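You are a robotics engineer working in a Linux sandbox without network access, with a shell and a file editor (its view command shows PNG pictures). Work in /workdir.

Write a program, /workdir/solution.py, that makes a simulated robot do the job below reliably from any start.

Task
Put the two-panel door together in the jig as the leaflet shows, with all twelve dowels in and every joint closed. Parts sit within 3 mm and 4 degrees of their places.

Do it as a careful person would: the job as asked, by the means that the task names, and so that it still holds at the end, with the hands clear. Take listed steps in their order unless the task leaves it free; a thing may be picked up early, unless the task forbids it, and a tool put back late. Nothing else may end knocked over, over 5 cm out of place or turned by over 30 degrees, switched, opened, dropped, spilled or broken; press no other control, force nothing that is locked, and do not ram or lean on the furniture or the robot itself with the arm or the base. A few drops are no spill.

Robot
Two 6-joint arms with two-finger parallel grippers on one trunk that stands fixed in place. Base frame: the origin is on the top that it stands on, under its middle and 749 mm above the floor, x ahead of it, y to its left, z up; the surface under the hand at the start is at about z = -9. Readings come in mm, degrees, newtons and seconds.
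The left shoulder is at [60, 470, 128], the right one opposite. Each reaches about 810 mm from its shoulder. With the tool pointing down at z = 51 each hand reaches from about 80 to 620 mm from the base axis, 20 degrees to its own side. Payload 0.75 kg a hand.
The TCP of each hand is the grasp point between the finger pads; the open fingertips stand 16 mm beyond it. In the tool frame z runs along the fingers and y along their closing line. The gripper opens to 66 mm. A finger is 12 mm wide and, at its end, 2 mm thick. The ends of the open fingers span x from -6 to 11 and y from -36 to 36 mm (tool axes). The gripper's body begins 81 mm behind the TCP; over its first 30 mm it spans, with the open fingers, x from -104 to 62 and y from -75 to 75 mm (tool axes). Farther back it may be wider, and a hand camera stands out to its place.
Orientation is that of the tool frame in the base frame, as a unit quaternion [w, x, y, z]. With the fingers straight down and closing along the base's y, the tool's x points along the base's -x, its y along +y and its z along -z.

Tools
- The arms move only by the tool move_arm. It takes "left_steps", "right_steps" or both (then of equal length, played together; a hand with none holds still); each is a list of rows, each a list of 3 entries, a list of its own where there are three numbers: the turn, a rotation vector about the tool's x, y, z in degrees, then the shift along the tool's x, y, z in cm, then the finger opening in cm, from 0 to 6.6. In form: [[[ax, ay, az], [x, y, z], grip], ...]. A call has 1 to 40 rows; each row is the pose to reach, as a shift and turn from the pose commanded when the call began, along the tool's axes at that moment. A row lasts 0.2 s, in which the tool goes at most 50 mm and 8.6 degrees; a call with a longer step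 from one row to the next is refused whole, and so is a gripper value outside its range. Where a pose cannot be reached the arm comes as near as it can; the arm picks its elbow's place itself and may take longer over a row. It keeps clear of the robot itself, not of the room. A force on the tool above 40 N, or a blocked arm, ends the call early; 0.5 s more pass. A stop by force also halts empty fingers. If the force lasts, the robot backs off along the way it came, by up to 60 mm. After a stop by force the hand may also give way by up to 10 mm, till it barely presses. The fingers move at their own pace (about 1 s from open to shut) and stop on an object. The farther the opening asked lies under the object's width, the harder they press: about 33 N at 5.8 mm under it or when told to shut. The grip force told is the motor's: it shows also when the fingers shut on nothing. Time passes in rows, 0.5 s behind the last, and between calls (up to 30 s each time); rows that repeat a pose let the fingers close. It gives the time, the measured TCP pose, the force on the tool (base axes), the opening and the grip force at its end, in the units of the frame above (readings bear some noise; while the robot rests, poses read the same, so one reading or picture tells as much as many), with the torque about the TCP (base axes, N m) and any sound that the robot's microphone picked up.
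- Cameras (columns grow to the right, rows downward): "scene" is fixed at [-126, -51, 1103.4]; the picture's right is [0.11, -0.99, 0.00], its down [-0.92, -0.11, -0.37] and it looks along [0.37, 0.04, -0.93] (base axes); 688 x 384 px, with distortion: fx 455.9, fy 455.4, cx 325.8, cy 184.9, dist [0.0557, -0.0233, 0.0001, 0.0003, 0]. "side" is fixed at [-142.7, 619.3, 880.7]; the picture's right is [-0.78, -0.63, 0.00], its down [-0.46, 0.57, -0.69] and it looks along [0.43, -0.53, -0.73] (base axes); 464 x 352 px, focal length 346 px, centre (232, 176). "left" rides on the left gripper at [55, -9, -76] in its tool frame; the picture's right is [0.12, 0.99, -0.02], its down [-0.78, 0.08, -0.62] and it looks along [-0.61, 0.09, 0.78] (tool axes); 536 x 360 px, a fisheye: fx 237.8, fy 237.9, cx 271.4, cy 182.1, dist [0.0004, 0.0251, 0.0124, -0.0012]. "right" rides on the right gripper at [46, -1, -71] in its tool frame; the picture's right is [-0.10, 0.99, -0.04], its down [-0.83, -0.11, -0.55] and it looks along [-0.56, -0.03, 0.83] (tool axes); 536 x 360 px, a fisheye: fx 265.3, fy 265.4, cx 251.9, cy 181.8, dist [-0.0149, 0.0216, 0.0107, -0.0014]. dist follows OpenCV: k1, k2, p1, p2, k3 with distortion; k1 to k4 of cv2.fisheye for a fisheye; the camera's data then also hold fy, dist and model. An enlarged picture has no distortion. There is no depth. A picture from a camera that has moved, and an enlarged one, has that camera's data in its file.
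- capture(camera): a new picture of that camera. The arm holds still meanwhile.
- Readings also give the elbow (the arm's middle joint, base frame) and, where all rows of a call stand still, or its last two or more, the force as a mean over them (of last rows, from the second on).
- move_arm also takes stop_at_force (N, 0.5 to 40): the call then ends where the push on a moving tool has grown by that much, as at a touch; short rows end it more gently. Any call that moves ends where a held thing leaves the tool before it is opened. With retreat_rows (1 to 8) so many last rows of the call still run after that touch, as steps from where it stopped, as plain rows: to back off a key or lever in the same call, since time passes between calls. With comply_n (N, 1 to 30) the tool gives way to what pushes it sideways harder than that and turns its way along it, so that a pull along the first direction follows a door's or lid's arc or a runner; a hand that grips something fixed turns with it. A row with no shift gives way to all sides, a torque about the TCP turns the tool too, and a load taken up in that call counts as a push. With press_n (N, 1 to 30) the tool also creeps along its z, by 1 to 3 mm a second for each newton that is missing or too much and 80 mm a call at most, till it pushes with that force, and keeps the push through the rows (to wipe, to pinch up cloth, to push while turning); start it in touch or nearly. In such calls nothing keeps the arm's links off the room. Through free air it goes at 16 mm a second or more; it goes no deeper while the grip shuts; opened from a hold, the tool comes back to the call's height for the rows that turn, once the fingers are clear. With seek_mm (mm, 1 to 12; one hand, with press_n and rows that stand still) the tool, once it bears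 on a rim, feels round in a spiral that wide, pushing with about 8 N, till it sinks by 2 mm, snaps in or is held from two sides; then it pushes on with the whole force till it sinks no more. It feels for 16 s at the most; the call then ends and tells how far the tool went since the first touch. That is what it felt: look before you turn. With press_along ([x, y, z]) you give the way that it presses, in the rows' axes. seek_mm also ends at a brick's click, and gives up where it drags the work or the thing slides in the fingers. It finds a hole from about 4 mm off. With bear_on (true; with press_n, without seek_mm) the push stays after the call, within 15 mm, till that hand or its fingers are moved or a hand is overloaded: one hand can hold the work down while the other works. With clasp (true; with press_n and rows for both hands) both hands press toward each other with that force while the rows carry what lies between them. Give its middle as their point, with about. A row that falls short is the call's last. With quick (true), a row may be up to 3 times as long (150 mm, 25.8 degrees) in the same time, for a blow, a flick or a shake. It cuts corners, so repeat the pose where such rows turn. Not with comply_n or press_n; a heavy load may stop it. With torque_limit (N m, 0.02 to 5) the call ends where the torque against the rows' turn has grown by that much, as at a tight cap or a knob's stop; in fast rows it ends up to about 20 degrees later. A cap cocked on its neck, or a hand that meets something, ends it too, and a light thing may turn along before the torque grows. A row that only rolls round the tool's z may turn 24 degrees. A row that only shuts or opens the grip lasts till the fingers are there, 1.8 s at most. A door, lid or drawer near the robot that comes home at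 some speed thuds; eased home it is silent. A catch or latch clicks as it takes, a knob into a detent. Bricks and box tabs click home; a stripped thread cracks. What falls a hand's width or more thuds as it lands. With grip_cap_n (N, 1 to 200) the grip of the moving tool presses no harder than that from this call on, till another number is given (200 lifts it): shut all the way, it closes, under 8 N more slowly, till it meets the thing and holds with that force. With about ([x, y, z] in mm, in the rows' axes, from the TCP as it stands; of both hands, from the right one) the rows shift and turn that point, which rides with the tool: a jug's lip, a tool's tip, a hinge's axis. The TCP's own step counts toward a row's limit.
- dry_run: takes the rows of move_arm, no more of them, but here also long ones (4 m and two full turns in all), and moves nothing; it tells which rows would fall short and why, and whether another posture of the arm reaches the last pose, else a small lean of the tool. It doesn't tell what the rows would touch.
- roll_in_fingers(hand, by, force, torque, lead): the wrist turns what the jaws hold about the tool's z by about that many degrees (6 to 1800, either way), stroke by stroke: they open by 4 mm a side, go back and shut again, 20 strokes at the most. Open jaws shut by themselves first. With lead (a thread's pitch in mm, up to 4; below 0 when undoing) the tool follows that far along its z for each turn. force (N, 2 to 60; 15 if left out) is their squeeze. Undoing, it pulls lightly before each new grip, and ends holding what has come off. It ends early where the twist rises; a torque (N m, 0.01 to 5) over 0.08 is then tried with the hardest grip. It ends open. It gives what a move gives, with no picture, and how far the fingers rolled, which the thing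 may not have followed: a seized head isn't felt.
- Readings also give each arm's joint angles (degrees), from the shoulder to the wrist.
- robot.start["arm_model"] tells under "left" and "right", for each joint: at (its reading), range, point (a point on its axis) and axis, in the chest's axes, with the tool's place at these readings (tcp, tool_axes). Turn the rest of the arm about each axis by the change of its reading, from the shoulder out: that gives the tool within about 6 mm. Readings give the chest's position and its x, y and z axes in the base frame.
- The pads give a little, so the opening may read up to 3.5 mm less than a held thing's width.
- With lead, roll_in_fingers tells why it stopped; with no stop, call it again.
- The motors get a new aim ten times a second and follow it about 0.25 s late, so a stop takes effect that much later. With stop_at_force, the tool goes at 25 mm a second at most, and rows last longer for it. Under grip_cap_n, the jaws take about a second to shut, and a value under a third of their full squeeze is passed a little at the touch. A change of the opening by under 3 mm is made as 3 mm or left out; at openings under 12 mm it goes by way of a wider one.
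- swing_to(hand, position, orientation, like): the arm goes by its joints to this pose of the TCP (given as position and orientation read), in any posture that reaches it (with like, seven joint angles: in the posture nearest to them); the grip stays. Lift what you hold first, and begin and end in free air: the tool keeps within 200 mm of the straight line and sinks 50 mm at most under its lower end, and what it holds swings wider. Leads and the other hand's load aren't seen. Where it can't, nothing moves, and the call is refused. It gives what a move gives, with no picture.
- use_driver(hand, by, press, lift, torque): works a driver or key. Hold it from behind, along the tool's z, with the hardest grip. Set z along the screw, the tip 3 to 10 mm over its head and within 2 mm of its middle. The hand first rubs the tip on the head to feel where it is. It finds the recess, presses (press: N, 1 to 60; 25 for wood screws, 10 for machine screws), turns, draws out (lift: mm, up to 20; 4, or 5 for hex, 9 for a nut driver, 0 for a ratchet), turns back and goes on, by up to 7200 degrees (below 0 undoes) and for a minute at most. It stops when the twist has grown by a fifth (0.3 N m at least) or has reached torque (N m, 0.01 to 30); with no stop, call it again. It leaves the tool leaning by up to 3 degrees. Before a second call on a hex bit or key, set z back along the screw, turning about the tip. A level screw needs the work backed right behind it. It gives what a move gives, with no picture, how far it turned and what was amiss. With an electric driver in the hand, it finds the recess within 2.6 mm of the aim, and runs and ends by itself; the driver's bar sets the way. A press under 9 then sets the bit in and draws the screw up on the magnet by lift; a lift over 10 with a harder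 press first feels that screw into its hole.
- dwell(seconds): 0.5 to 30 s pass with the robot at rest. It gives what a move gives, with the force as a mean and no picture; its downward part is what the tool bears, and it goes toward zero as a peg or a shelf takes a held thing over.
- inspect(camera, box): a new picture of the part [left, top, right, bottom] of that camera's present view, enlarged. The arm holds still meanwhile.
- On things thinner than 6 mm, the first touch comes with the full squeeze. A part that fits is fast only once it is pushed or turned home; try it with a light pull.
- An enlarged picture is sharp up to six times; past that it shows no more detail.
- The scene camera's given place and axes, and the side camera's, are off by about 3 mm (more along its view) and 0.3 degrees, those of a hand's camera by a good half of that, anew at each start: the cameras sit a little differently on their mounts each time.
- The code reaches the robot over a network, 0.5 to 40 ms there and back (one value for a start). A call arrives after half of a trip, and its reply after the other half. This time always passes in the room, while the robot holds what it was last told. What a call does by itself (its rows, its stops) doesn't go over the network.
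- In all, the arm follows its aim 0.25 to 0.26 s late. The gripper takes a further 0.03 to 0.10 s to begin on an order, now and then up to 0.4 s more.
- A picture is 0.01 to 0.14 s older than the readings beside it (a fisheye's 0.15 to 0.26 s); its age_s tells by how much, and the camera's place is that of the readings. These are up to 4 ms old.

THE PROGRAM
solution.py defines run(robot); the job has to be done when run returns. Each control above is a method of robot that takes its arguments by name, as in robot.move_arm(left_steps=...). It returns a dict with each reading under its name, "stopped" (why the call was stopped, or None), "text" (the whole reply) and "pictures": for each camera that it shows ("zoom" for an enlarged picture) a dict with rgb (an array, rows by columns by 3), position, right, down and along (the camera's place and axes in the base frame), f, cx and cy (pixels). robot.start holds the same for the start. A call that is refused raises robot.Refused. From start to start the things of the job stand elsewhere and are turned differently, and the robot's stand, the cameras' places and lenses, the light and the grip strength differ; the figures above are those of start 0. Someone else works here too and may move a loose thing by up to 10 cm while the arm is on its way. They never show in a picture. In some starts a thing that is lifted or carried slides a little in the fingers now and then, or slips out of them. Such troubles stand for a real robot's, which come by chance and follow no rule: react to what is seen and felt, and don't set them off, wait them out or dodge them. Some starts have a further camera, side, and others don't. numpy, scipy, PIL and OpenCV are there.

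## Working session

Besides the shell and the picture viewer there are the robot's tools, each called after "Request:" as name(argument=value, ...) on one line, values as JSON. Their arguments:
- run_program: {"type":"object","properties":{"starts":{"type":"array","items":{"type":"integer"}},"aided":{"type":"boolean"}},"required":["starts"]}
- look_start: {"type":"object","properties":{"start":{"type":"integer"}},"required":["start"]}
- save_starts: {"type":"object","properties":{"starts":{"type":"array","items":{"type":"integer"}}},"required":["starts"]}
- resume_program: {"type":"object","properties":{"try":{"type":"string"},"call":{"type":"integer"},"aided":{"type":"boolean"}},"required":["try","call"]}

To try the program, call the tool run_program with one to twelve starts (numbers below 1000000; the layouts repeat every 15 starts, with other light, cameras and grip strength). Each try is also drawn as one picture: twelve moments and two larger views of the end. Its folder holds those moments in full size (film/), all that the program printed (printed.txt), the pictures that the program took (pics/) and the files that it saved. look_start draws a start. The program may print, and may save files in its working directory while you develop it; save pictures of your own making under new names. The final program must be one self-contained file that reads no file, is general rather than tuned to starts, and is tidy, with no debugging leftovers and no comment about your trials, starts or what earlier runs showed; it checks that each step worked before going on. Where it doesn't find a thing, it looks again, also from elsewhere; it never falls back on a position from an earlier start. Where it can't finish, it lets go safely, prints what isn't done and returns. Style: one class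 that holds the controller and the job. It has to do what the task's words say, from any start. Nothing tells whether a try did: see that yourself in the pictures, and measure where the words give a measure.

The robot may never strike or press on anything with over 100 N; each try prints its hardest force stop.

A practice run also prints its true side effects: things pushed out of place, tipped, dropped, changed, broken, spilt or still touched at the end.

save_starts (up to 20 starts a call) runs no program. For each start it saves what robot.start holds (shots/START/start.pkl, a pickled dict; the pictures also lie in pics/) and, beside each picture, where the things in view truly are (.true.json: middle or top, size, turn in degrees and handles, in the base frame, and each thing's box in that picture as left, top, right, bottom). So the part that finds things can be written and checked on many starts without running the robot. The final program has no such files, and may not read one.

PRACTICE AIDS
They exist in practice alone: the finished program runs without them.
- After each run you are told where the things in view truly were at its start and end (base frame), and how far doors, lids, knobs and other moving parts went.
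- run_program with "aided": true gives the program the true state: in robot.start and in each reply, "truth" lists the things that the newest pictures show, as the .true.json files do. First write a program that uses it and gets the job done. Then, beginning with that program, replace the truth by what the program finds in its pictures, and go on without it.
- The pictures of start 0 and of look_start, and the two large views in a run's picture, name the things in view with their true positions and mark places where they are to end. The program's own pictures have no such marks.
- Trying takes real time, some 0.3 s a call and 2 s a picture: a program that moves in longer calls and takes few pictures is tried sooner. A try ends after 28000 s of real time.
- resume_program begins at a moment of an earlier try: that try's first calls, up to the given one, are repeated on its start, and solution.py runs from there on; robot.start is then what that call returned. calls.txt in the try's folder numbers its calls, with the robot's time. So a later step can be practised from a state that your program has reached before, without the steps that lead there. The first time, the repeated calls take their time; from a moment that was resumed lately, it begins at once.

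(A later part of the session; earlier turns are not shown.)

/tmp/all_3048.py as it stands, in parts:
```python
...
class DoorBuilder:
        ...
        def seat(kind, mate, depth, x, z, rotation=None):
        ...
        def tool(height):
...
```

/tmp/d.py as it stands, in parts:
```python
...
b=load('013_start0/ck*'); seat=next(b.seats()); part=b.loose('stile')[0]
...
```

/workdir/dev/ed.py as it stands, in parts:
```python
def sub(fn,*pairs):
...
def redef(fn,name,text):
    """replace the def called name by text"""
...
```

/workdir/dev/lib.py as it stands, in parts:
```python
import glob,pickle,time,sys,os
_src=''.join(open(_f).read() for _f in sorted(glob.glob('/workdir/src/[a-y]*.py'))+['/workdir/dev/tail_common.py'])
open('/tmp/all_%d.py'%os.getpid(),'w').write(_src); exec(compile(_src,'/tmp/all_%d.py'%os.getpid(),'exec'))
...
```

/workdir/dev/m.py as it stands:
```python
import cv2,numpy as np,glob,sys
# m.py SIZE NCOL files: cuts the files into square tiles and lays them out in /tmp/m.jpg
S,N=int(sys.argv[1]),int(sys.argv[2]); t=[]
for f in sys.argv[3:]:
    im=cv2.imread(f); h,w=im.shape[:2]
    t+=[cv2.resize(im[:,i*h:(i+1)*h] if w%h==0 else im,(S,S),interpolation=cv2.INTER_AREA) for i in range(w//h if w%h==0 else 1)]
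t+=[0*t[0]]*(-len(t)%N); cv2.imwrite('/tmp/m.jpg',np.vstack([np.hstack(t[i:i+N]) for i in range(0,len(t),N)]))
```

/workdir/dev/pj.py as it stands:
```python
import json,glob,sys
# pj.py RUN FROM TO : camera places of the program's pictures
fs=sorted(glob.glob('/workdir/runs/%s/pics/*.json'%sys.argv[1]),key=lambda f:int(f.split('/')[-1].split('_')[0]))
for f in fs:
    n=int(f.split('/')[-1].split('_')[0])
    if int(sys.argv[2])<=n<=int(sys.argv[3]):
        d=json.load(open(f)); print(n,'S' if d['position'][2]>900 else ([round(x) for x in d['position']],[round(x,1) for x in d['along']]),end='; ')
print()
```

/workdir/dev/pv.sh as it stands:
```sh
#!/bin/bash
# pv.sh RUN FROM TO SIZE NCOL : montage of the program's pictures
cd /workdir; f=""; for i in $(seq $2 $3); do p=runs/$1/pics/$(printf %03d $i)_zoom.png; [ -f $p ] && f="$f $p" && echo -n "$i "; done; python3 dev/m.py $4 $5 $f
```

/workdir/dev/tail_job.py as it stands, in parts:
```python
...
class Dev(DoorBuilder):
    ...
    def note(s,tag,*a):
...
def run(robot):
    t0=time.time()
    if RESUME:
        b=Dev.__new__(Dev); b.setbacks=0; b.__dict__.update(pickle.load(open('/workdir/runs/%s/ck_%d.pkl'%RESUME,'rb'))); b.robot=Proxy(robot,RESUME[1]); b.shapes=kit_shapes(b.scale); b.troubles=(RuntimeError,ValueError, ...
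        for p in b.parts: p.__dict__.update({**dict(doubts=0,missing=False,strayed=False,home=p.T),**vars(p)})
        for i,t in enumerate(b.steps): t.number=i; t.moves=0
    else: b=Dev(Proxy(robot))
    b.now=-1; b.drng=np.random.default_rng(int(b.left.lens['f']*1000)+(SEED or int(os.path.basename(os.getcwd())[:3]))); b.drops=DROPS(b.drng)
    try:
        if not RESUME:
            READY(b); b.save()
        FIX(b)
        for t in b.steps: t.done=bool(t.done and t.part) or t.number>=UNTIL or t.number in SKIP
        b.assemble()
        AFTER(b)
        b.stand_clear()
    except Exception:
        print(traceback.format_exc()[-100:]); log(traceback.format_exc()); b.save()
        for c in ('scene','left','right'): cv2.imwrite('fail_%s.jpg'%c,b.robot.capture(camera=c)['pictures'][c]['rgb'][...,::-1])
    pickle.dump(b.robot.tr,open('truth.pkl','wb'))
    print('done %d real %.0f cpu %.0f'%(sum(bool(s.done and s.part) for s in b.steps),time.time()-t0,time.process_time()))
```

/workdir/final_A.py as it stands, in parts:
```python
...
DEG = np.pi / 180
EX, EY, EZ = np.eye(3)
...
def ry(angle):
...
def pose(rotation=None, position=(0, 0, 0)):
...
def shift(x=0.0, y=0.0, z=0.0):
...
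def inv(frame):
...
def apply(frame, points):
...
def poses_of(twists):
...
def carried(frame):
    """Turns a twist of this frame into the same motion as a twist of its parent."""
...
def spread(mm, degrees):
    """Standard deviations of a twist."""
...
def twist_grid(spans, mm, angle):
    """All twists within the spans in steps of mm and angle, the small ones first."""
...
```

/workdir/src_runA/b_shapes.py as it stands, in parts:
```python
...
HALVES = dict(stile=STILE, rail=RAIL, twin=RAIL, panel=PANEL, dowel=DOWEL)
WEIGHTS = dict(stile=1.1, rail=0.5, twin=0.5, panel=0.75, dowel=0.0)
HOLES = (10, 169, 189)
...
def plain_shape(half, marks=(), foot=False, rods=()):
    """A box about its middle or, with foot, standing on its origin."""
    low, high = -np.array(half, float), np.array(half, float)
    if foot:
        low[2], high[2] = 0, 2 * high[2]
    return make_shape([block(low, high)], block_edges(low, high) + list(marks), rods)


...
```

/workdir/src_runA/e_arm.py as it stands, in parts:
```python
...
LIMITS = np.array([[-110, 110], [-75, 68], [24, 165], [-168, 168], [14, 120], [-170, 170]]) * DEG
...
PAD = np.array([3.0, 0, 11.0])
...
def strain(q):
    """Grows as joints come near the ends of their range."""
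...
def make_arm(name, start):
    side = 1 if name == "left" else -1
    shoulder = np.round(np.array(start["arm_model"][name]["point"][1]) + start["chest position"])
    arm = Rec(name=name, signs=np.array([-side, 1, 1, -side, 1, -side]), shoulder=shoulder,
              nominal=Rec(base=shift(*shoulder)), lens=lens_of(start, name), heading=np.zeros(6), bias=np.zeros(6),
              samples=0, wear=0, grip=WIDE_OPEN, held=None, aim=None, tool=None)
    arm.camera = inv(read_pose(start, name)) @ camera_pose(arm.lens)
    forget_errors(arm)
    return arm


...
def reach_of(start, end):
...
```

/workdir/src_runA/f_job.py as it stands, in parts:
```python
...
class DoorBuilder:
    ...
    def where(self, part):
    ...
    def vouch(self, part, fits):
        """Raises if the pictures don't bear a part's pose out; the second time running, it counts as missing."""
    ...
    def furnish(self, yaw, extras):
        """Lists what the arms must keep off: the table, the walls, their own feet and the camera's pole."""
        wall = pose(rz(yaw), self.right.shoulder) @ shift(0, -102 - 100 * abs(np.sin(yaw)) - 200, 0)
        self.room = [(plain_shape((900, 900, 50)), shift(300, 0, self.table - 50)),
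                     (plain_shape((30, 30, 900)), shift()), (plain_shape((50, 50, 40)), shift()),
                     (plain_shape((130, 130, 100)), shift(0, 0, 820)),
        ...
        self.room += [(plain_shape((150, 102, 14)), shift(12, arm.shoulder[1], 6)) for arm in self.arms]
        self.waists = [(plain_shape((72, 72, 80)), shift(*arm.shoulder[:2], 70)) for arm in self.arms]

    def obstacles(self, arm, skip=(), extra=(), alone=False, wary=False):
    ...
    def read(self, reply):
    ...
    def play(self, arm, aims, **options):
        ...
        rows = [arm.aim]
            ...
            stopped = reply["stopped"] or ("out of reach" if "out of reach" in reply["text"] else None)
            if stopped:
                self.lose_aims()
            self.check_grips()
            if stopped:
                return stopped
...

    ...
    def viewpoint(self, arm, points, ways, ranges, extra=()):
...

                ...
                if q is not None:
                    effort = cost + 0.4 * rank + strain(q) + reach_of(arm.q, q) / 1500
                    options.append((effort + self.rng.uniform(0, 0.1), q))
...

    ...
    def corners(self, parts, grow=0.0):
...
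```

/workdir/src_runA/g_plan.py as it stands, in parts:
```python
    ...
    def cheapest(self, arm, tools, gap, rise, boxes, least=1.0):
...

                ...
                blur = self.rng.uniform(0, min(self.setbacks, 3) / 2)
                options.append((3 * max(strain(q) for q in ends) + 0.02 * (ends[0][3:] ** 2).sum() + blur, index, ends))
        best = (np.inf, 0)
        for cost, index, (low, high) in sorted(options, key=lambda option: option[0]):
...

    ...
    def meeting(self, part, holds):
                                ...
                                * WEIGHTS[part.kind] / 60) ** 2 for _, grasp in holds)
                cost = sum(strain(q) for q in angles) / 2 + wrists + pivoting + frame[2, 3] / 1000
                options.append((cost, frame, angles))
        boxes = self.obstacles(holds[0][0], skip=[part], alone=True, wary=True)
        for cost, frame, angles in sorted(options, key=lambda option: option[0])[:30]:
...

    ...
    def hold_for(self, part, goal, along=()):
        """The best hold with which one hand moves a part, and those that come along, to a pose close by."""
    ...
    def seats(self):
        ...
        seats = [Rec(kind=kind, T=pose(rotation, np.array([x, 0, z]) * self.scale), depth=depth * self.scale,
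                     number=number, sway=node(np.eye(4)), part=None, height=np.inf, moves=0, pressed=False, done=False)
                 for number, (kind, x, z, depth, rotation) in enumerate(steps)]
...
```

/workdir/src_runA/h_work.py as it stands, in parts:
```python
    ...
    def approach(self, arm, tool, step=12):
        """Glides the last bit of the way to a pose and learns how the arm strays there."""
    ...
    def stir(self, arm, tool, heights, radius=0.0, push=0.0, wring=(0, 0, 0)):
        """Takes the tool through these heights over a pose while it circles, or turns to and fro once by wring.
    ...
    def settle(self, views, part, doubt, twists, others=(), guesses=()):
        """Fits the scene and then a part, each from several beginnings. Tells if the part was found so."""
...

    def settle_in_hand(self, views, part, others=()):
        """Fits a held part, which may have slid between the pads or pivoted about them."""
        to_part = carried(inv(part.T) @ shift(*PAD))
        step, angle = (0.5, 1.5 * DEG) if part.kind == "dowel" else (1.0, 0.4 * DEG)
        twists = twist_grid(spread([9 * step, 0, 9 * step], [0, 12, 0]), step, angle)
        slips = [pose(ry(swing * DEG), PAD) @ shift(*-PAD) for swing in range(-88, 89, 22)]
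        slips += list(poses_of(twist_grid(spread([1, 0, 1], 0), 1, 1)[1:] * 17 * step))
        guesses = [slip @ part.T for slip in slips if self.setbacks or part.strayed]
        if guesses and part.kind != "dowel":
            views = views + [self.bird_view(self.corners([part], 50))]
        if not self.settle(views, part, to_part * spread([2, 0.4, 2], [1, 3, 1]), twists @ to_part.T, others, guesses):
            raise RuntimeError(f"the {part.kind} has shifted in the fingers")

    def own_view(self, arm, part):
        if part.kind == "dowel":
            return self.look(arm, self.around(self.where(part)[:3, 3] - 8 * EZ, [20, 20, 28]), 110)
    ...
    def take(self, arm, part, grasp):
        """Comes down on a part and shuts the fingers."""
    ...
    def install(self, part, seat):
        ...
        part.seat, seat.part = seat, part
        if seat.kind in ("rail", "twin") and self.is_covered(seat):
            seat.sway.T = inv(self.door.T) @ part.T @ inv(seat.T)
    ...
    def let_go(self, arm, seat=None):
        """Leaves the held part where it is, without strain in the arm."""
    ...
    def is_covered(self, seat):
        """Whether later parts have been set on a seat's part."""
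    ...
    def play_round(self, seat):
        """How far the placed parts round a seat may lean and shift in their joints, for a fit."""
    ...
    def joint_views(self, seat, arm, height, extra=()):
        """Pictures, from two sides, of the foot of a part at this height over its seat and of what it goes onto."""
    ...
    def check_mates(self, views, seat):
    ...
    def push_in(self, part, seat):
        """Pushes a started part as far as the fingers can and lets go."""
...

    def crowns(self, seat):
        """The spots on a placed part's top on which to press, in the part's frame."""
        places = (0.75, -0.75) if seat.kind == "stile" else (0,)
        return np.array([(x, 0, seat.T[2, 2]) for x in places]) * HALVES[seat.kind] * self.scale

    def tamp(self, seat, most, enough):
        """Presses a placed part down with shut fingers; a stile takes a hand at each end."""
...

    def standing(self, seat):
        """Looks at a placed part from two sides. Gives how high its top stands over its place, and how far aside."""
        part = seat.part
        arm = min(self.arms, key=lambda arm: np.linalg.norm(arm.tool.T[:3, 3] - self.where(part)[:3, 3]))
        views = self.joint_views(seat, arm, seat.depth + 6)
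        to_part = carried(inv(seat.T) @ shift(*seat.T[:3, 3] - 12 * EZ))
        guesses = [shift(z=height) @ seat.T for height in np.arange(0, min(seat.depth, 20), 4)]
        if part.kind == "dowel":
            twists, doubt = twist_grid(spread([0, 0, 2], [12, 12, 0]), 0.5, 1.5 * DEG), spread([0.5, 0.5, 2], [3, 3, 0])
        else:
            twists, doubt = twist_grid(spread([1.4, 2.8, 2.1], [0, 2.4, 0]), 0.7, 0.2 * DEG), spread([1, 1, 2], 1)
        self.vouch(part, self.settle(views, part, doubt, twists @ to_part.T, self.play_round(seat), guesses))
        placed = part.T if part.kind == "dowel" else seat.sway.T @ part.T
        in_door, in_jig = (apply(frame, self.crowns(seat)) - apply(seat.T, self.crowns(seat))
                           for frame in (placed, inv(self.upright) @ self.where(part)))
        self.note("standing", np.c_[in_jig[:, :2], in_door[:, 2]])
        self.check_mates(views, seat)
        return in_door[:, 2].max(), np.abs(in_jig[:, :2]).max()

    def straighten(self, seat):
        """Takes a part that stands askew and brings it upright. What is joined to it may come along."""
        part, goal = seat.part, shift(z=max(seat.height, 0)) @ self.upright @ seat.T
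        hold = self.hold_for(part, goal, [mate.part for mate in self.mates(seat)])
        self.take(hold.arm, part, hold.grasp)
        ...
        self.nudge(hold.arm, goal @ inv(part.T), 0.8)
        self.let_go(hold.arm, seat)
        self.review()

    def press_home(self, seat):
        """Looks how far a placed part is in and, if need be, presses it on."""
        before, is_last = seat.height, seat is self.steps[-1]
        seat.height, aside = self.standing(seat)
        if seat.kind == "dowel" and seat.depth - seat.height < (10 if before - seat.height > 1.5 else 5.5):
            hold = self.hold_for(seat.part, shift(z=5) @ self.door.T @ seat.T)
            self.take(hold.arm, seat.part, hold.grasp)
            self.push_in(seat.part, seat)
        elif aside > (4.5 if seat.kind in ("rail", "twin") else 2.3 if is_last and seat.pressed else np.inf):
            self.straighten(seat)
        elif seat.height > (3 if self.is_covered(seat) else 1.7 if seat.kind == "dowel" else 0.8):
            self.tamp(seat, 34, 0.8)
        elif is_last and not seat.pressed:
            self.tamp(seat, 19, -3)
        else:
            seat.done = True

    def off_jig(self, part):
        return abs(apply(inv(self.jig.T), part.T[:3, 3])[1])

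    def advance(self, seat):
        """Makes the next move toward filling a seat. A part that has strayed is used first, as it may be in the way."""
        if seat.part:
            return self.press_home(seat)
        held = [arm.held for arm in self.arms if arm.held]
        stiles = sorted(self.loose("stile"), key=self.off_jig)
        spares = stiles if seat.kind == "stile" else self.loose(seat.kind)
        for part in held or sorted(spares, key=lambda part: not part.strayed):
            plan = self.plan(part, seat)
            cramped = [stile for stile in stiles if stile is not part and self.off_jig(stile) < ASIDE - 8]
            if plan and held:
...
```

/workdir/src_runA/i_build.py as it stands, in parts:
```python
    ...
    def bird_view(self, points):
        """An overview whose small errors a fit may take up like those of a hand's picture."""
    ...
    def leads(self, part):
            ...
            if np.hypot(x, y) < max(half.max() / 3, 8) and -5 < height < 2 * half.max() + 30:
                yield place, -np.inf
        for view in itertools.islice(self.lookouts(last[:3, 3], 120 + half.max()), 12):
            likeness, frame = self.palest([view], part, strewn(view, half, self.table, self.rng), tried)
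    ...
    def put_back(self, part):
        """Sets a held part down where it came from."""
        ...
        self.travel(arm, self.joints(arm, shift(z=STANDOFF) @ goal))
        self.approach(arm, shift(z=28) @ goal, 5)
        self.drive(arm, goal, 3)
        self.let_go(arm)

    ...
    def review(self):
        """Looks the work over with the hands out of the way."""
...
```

View /tmp/m.jpg

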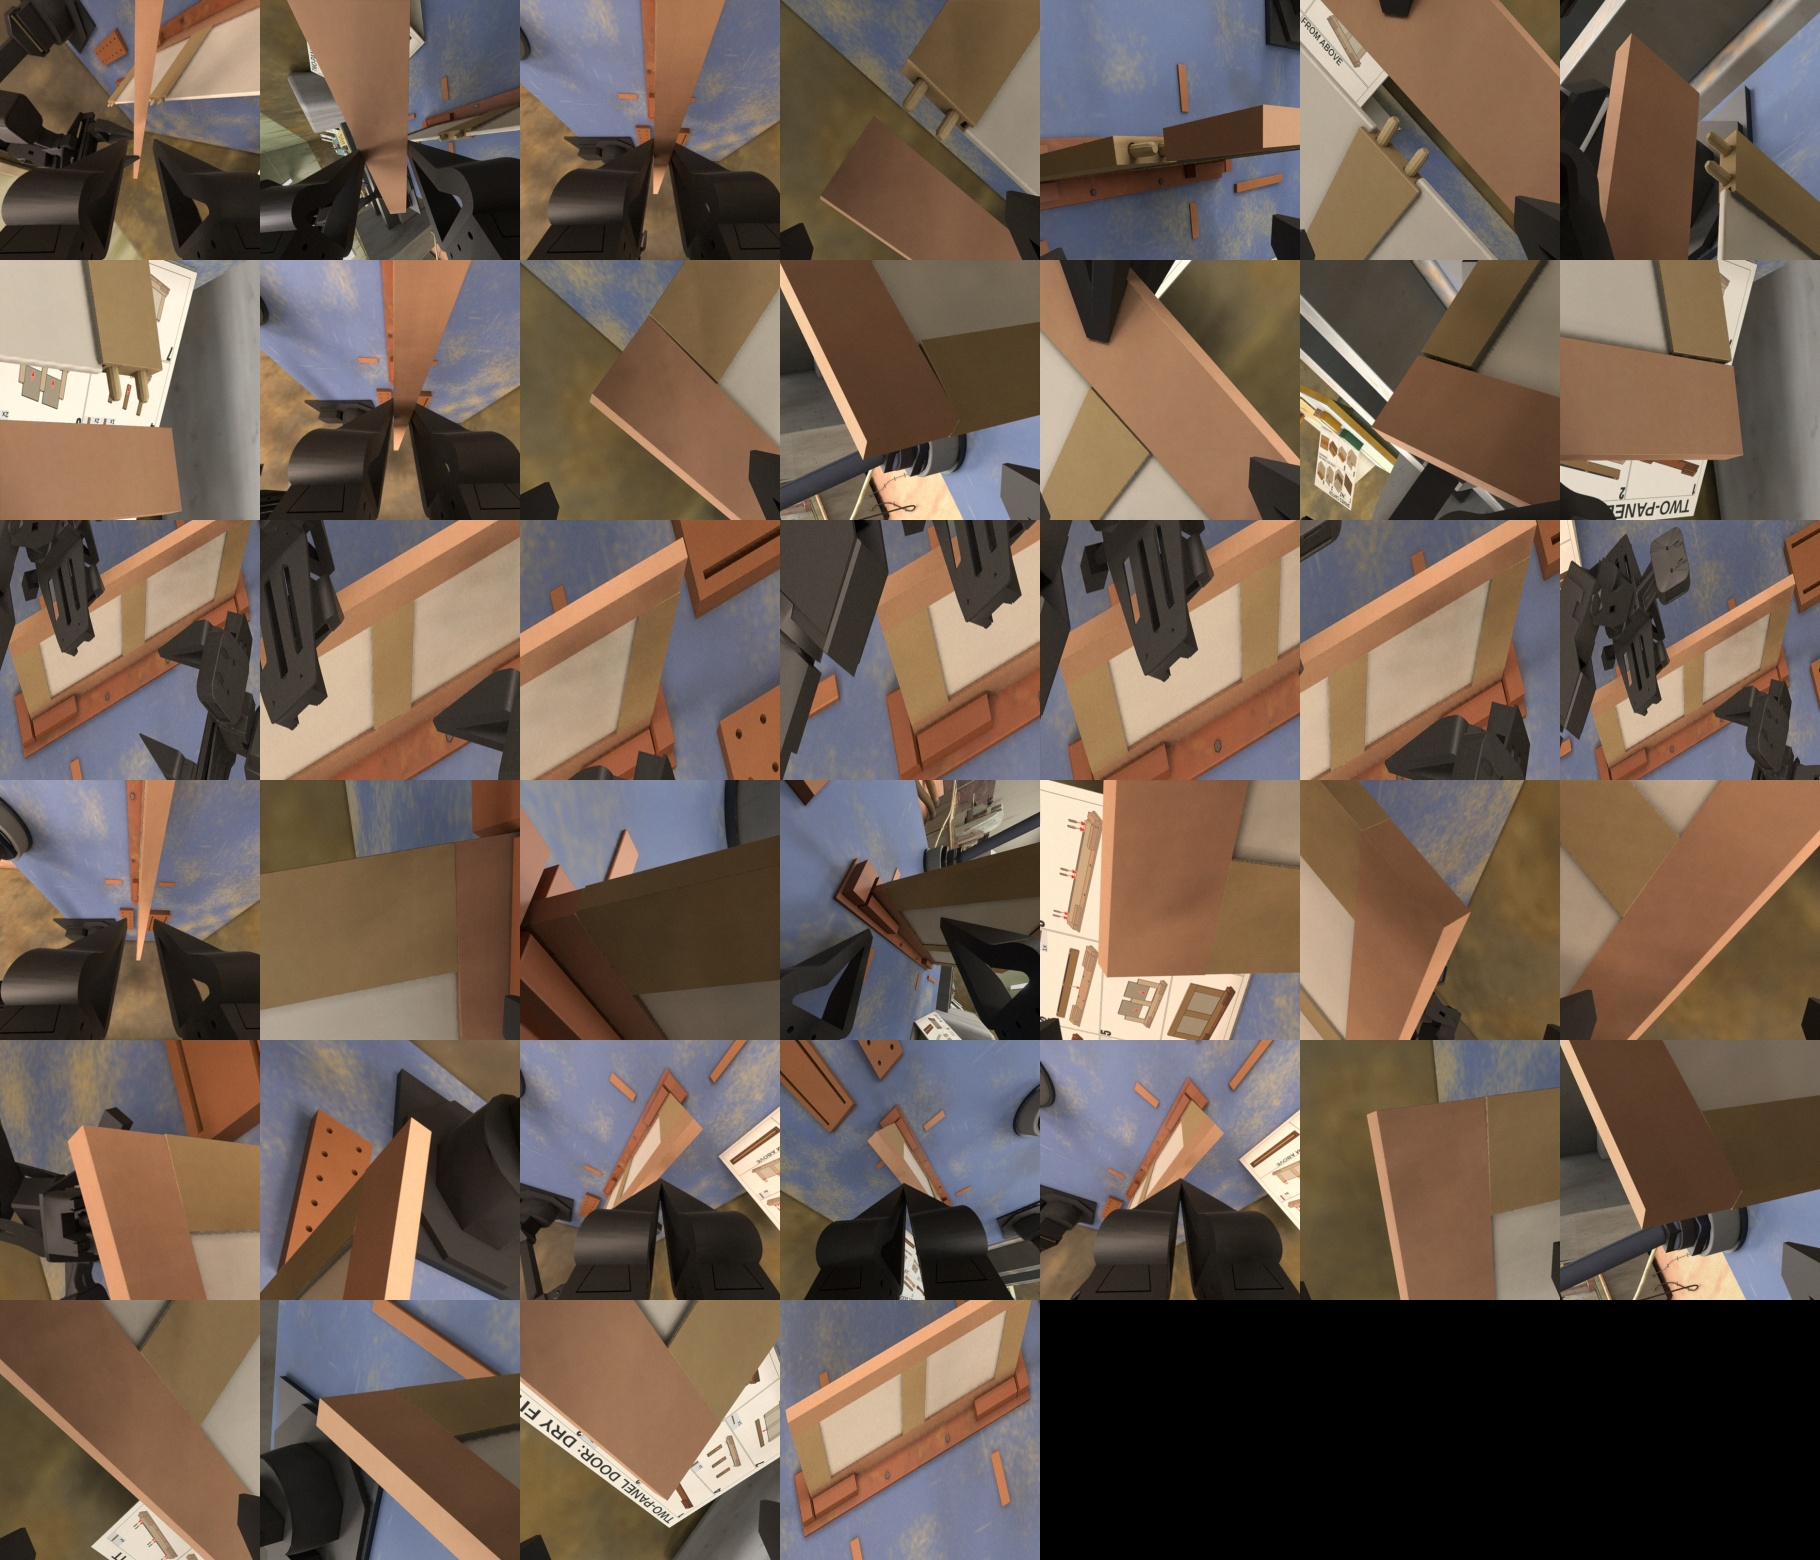

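```bash
cd /workdir; dev/pv.sh 070_start1009 655 760 240 7
```

```text
657 660 669 674 677 681 697 698 699 700 701 702 703 704 708 713 715 729 730 731 732 733 734 735 736 740 743 745 758 759 760 
```

View /tmp/m.jpg

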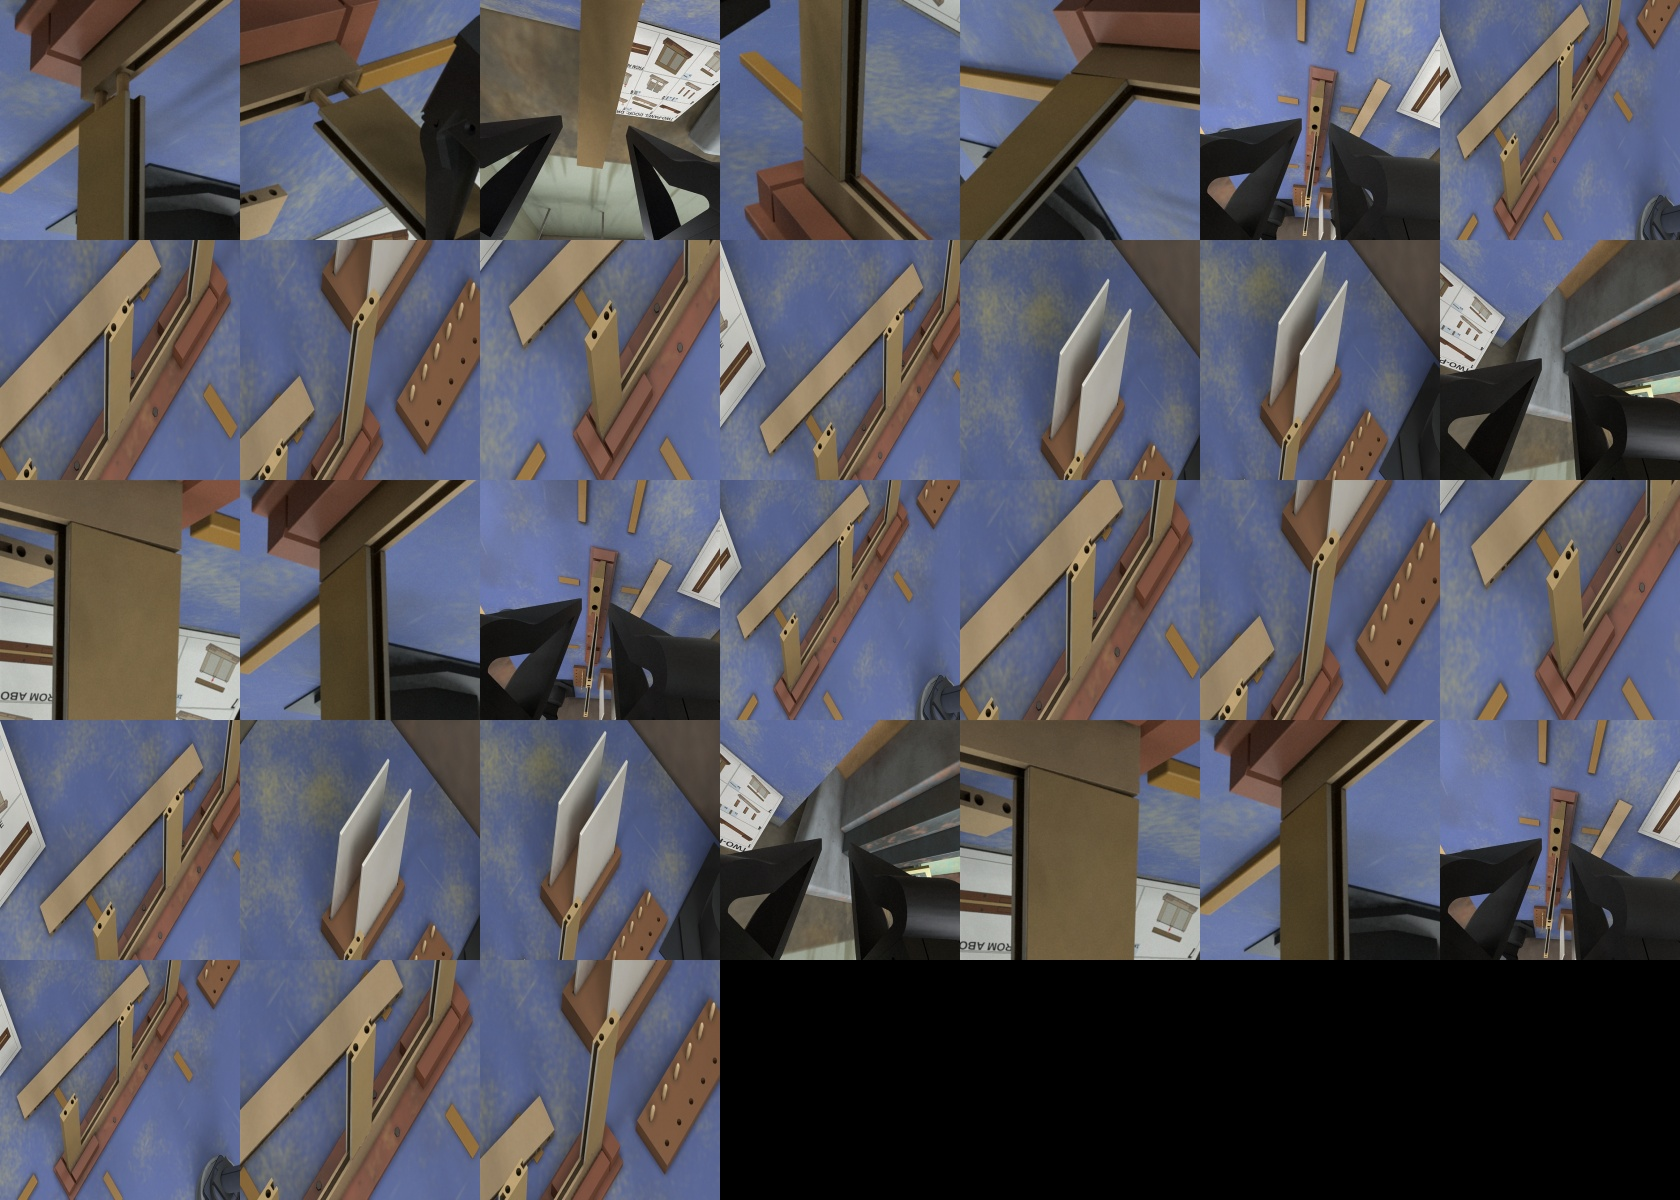

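```bash
cd /workdir; f=""; for i in $(ls runs/070_start1009/pics | grep zoom.png | cut -d_ -f1 | sort -n | awk '($1>=935&&$1<=988)||($1>=1008&&$1<=1034)||($1>=1398&&$1<=1428)'); do f="$f runs/070_start1009/pics/${i}_zoom.png"; echo -n "$i "; done; python3 dev/m.py 230 7 $f; python3 dev/pj.py 070_start1009 935 987; for r in runs/053_* runs/065_*; do awk '/^== /{s=$2} s>=7&&s<=9' $r/log.txt | grep -o 'stands \[\[[^]]*' | sed 's/stands \[\[//' | tr '\n' '|'; echo; done | head -16
```

```text
935 939 947 948 952 960 962 965 971 973 976 982 983 985 987 988 1008 1009 1010 1011 1012 1017 1020 1021 1026 1029 1033 1034 1398 1399 1400 1402 1405 1406 1412 1415 1416 1418 1426 1427 1428 935 ([438, -41, 274], [-0.8, 0.5, -0.4]); 939 ([146, -26, 318], [0.7, 0.7, -0.1]); 947 ([288, 92, 446], [-0.1, 0.4, -0.9]); 948 ([146, -26, 318], [0.7, 0.7, -0.1]); 952 ([427, -28, 319], [-0.7, 0.4, -0.6]); 960 ([288, 94, 446], [-0.1, 0.4, -0.9]); 962 ([427, -28, 320], [-0.7, 0.4, -0.6]); 965 ([143, -27, 319], [0.8, 0.5, -0.2]); 971 ([285, 95, 441], [-0.1, 0.4, -0.9]); 973 ([145, -26, 319], [0.8, 0.5, -0.2]); 976 ([426, -28, 322], [-0.7, 0.4, -0.6]); 982 ([285, 98, 440], [-0.1, 0.3, -0.9]); 983 ([426, -28, 322], [-0.7, 0.4, -0.6]); 985 ([138, 30, 369], [0.8, 0.1, -0.6]); 987 S; 
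-0.1 0.1 0.3|0.2 -0.3 0.4|0.9 0.1 0.3|
0.2 -0.6 0.6|0.2 -0.2 0.4|0.6 -0.7 -0.|
-0.4 -0.5 0.4|-0.3 -0.9 0.3|-0.3 -0.8 -0.|
-0.8 -0.5 0.1|-0.1 0.4 0.1|0.7 -0.5 -0.|
-0.5 -0.5 0.1|0 0.1 0.4|0.2 -0.2 0.2|
-0.2 0 -0.3|0.7 1 -0.2|1.5 0.3 -0.1|
1 -0.9 0.6|0.5 -0.9 0.5|-0.1 -0.5 -0.1|
0.6 0.4 -0.1|-0.5 -0.3 0.|-0.3 -1.2 0.2|
-0.5 0.4 0.4|0.2 0 0.2|0.8 -0.4 0.4|
-0.5 -0.1 -0.|

-0.8 -1 0.8|0.6 -0.1 0.5|0.7 -0.2 0.4|
0.1 0 0.3|-0.5 -0.5 0.7|-0.4 -1.2 -0.1|-0.5 -0.2 0.5|-0.6 -0.5 0.5|0.6 -0.9 0.1|

-0.3 -0.8 0.3|-0.9 -0.6 0.5|0.6 -0.4 -0.|
0.4 -1 0.|-0.1 -0.7 0.1|-0.6 -0.6 -0.3|0.9 0.1 -0.1|-0.7 -0.1 0.6|-0.1 0 -0.1|
```

View /tmp/m.jpg

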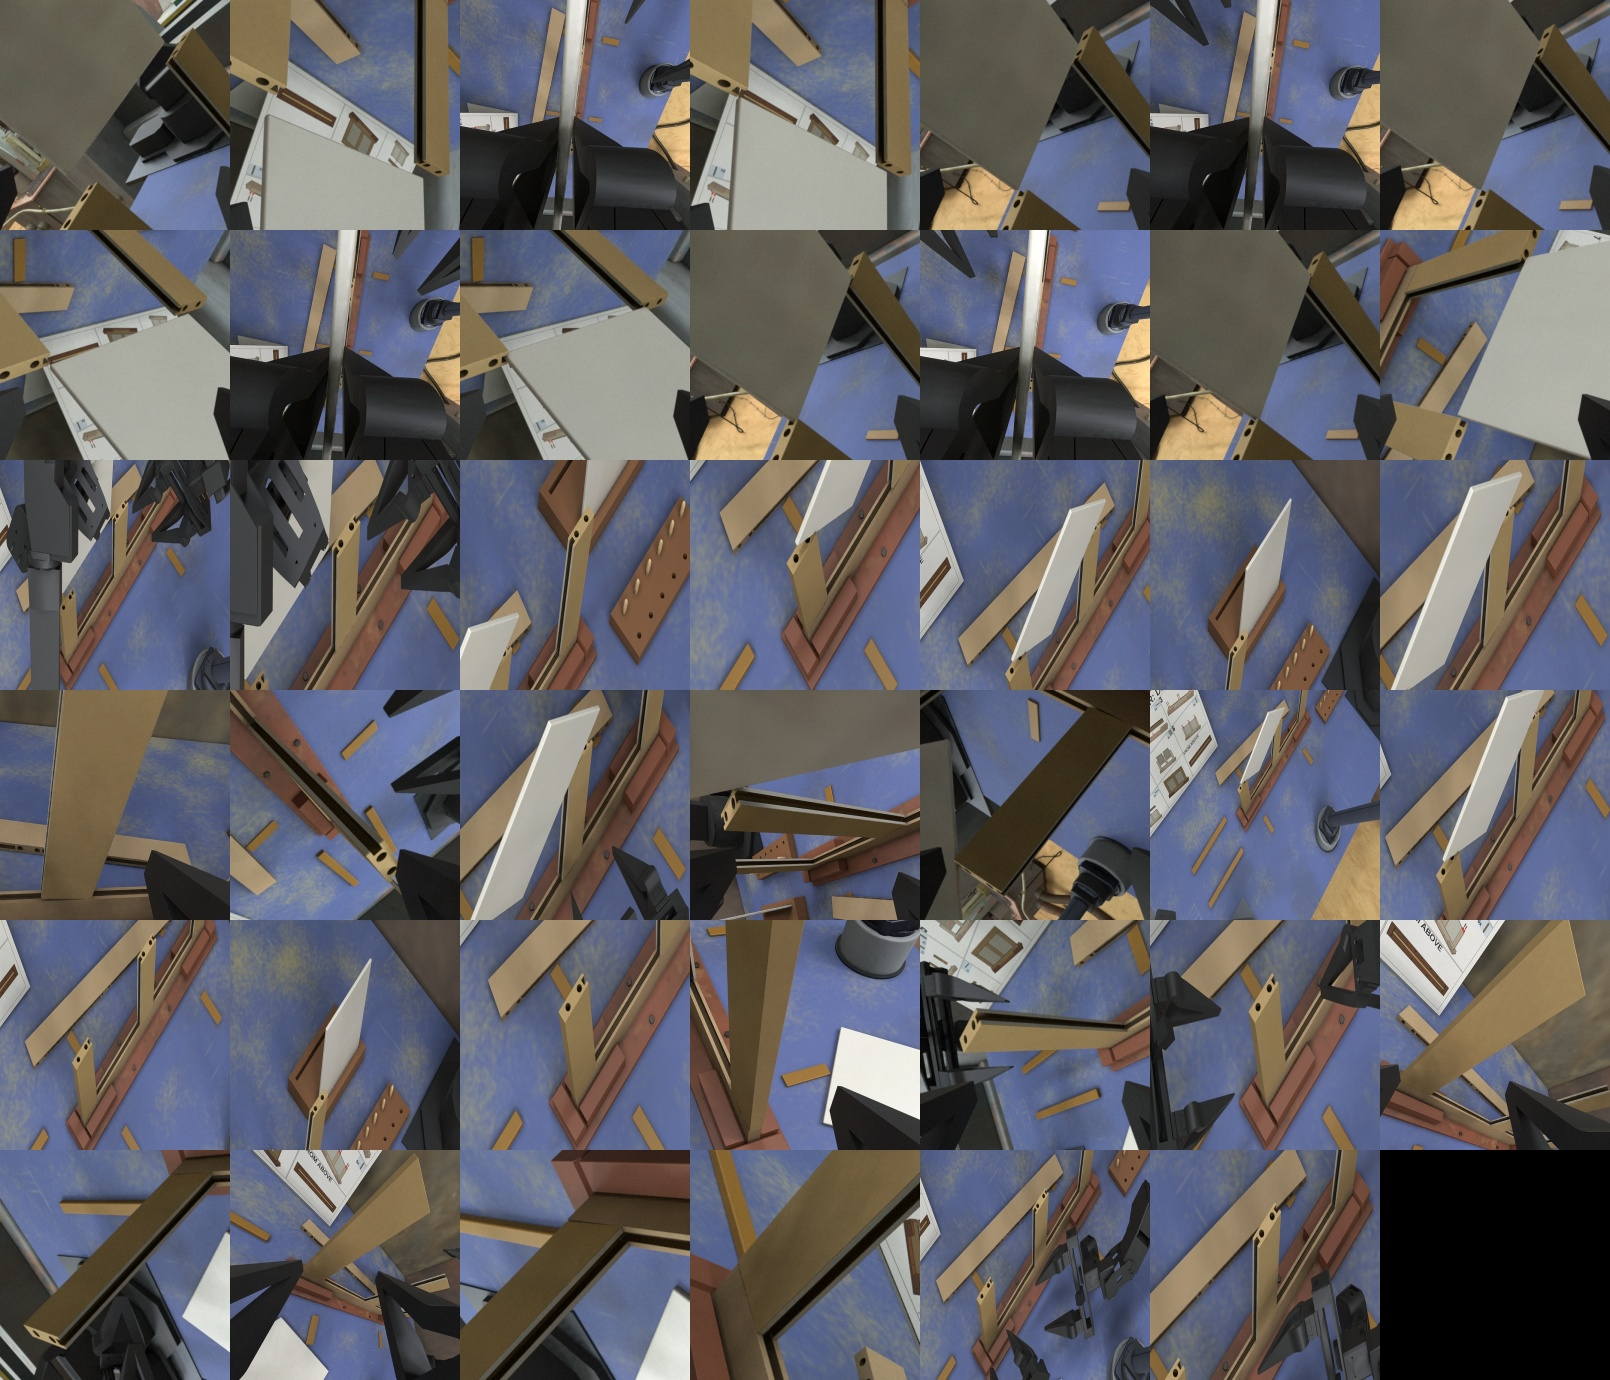

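```bash
cd /workdir && cat > /tmp/e.py <<'E'
import sys; sys.path.insert(0,'/workdir/dev')
from ed import *
# the robot's waists, and postures at which an arm was stopped
sub('src/f_job.py','''        self.waists = [(plain_shape((72, 72, 80)), shift(*arm.shoulder[:2], 70)) for arm in self.arms]
''','''        self.waists = [(plain_shape(half), shift(*arm.shoulder[:2], 70))
                       for arm in self.arms for half in ((72, 72, 80), (88, 40, 62), (40, 88, 62))]
''','''        if stopped:
            raise RuntimeError(f"the {arm.name} arm was stopped: {stopped}")
''','''        if stopped:
            arm.snags += [arm.q, path[-1]]
            raise RuntimeError(f"the {arm.name} arm was stopped: {stopped}")
''','0.4 * rank + strain(q)','0.4 * rank + strain(arm, q)')
redef('src/e_arm.py','strain','''def strain(arm, q):
    """Grows as joints come near the ends of their range, and near postures at which the arm has been stopped."""
    room = np.minimum(q - LIMITS[:, 0], LIMITS[:, 1] - q) / (np.array([10, 10, 25, 25, 20, 15]) * DEG)
    return float((np.clip(1 - room, 0, None) ** 2).sum()) + sum(reach_of(q, snag) < 70 for snag in arm.snags) / 2
''')
sub('src/e_arm.py','samples=0, wear=0, grip','samples=0, wear=0, snags=[], grip')
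sub('src/g_plan.py','''                options.append((3 * max(strain(q) for q in ends) + 0.02 * (ends[0][3:] ** 2).sum() + blur, index, ends))
''','''                cost = 3 * max(strain(arm, q) for q in ends) + 0.02 * (ends[0][3:] ** 2).sum()
                options.append((cost + blur, index, ends))
''','''                cost = sum(strain(q) for q in angles) / 2 + wrists + pivoting + frame[2, 3] / 1000
                options.append((cost, frame, angles))
''','''                strains = sum(strain(self.arms[index // 2], q) for index, q in enumerate(angles))
                options.append((strains / 2 + wrists + pivoting + frame[2, 3] / 1000, frame, angles))
''')
redef('src/h_work.py','settle_in_hand','''    def settle_in_hand(self, views, part, others=()):
        """Fits a held part, which may have slid between the pads or pivoted about them, by a little or by much."""
        to_part = carried(inv(part.T) @ shift(*PAD))
        step, angle = (0.5, 1.5 * DEG) if part.kind == "dowel" else (1.0, 0.4 * DEG)
        twists = twist_grid(spread([9 * step, 0, 9 * step], [0, 12, 0]), step, angle) @ to_part.T
        doubt = to_part * spread([2, 0.4, 2], [1, 3, 1])
        if not (self.setbacks or part.strayed) and self.settle(views, part, doubt, twists, others):
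            return
        slips = [pose(ry(swing * DEG), PAD) @ shift(*-PAD) for swing in range(-88, 89, 22)]
        slips += list(poses_of(twist_grid(spread([1, 0, 1], 0), 1, 1)[1:] * 17 * step))
        if part.kind != "dowel":
            views = views + [self.bird_view(self.corners([part], 50))]
        if not self.settle(views, part, doubt, twists, others, [slip @ part.T for slip in slips]):
            raise RuntimeError(f"the {part.kind} has shifted in the fingers")
''')
redef('src/h_work.py','crowns','''    def crowns(self, seat):
        """The spots on which to press a placed part, in its frame. A rail that leans is pressed on its higher side."""
        slant = np.clip(40 * self.where(seat.part)[2, 0], -0.7, 0.7) * (seat.kind in RAILS)
        places = (0.75, -0.75) if seat.kind == "stile" else (slant,)
        return np.array([(x, 0, seat.T[2, 2]) for x in places]) * HALVES[seat.kind] * self.scale
''')
redef('src/h_work.py','standing','''    def standing(self, seat):
        """Looks at a placed part from two sides. Gives how far its top is off: along the door, through it and up."""
        part, is_rod = seat.part, seat.kind == "dowel"
        arm = min(self.arms, key=lambda arm: np.linalg.norm(arm.tool.T[:3, 3] - self.where(part)[:3, 3]))
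        views = self.joint_views(seat, arm, seat.depth + 6)
        to_part = carried(inv(seat.T) @ shift(*seat.T[:3, 3] - 12 * EZ))
        guesses = [shift(z=height) @ seat.T for height in np.arange(0, min(seat.depth, 20), 4)]
        if is_rod:
            twists, doubt = twist_grid(spread([0, 0, 2], [12, 12, 0]), 0.5, 1.5 * DEG), spread([0.5, 0.5, 2], [3, 3, 0])
        else:
            twists, doubt = twist_grid(spread([1.4, 2.8, 2.1], [0, 2.4, 0]), 0.7, 0.2 * DEG), spread([1, 1, 2], 1)
            seat.sway.T, part.T = np.eye(4), seat.sway.T @ part.T
        fits, crowns = self.settle(views, part, doubt, twists @ to_part.T, self.play_round(seat), guesses), self.crowns(seat)
        in_door, in_jig = (apply(frame, crowns) - apply(seat.T, crowns)
                           for frame in (part.T, inv(self.upright) @ self.where(part)))
        if not is_rod:
            seat.sway.T, part.T = part.T @ inv(seat.T), seat.T
        self.vouch(part, fits)
        self.note("standing", np.c_[in_jig[:, :2], in_door[:, 2]])
        if seat.kind in ("dowel", "panel"):
            self.check_mates(views, seat)
        return *np.abs(in_jig[:, :2]).max(axis=0), in_door[:, 2].max()
''')
redef('src/h_work.py','press_home','''    def press_home(self, seat):
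        """Looks how far a placed part is in and, if need be, presses it on or brings it upright."""
        before, is_last = seat.height, seat is self.steps[-1]
        along, through, seat.height = self.standing(seat)
        askew = max(along, through) / 2.3 if is_last else max(along / 2, through / 4.5) * (seat.kind in RAILS)
        askew /= 1 + seat.rightings / (10 if is_last else 3)
        if seat.kind == "dowel" and seat.depth - seat.height < (10 if before - seat.height > 1.5 else 5.5):
            hold = self.hold_for(seat.part, shift(z=5) @ self.door.T @ seat.T)
            self.take(hold.arm, seat.part, hold.grasp)
            self.push_in(seat.part, seat)
        elif askew > (1 if seat.pressed else np.inf if is_last else 3):
            self.straighten(seat)
        elif seat.height > (3 if self.is_covered(seat) else 1.7 if seat.kind == "dowel" else 0.8):
            self.tamp(seat, 34, 0.8)
        elif (is_last or askew > 1) and not seat.pressed:
            self.tamp(seat, 19 if is_last else 30, -3)
        else:
            seat.done = True
''')
sub('src/h_work.py','''        self.let_go(hold.arm, seat)
        self.review()
''','''        self.let_go(hold.arm, seat)
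        seat.pressed, seat.rightings = False, seat.rightings + 1
        self.review()
''','seat.kind in ("rail", "twin") and self.is_covered','seat.kind in RAILS and self.is_covered','''        if seat.part:
            return self.press_home(seat)
        held = [arm.held for arm in self.arms if arm.held]
''','''        held = [arm.held for arm in self.arms if arm.held]
        if held and (seat.part or held[0].kind != seat.kind):
            return self.put_back(held[0])
        if seat.part:
            return self.press_home(seat)
''')
sub('src/g_plan.py','''height=np.inf, moves=0, pressed=False, done=False)''','''height=np.inf, moves=0, rightings=0,
                     pressed=False, done=False)''')
sub('src/b_shapes.py','WEIGHTS = dict','RAILS = ("rail", "twin")\nWEIGHTS = dict')
sub('src/i_build.py','''                yield place, -np.inf
''','''                yield from [(place, -np.inf), (last, -np.inf)]
''','''        self.approach(arm, shift(z=28) @ goal, 5)
''','''        self.approach(arm, shift(z=28) @ goal, 5)
        self.stir(arm, goal, np.linspace(27, 7, 36), 1.0)
''')
sub('dev/tail_common.py',"t.number=i; t.moves=0","t.number=i; t.moves=0; t.rightings=0\n        for a in b.arms: a.__dict__.setdefault('snags',[])")
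E
python3 /tmp/e.py; grep -n "strain(" src/*.py | cut -c1-120; cat > /tmp/t.py <<'E'
exec(open('/workdir/dev/lib.py').read()); exec(open('/workdir/dev/raw.py').read())
print(sorted(int(f.split('_')[-1][:-4]) for f in glob.glob('/workdir/runs/053_start154/ck_*'))[28:40])
E
python3 /tmp/t.py; grep -n "^== 10" -B2 runs/053_start154/log.txt | grep -o 'ck[0-9]*'; grep -n "^== 6" -B2 runs/065_start170/log.txt | grep -o 'ck[0-9]*'
```

```text
src/e_arm.py:49:def strain(arm, q):
src/f_job.py:310:                    effort = cost + 0.4 * rank + strain(arm, q) + reach_of(arm.q, q) / 1500
src/g_plan.py:23:                cost = 3 * max(strain(arm, q) for q in ends) + 0.02 * (ends[0][3:] ** 2).sum()
src/g_plan.py:63:                strains = sum(strain(self.arms[index // 2], q) for index, q in enumerate(angles))
[546, 554, 569, 604, 611, 621, 636, 660, 667, 677, 704, 710]
ck704
ck710
ck582
ck587Traceback (most recent call last):
  File "/tmp/e.py", line 113, in <module>
    sub('dev/tail_common.py',"t.number=i; t.moves=0","t.number=i; t.moves=0; t.rightings=0\n        for a in b.arms: a.__dict__.setdefault('snags',[])")
    ~~~^^^^^^^^^^^^^^^^^^^^^^^^^^^^^^^^^^^^^^^^^^^^^^^^^^^^^^^^^^^^^^^^^^^^^^^^^^^^^^^^^^^^^^^^^^^^^^^^^^^^^^^^^^^^^^^^^^^^^^^^^^^^^^^^^^^^^^^^^^^^^^^^^
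  File "/workdir/dev/ed.py", line 4, in sub
    assert s.count(a)==1,(fn,s.count(a),a); s=s.replace(a,b)
           ^^^^^^^^^^^^^
AssertionError: ('/workdir/dev/tail_common.py', 0, 't.number=i; t.moves=0')
```

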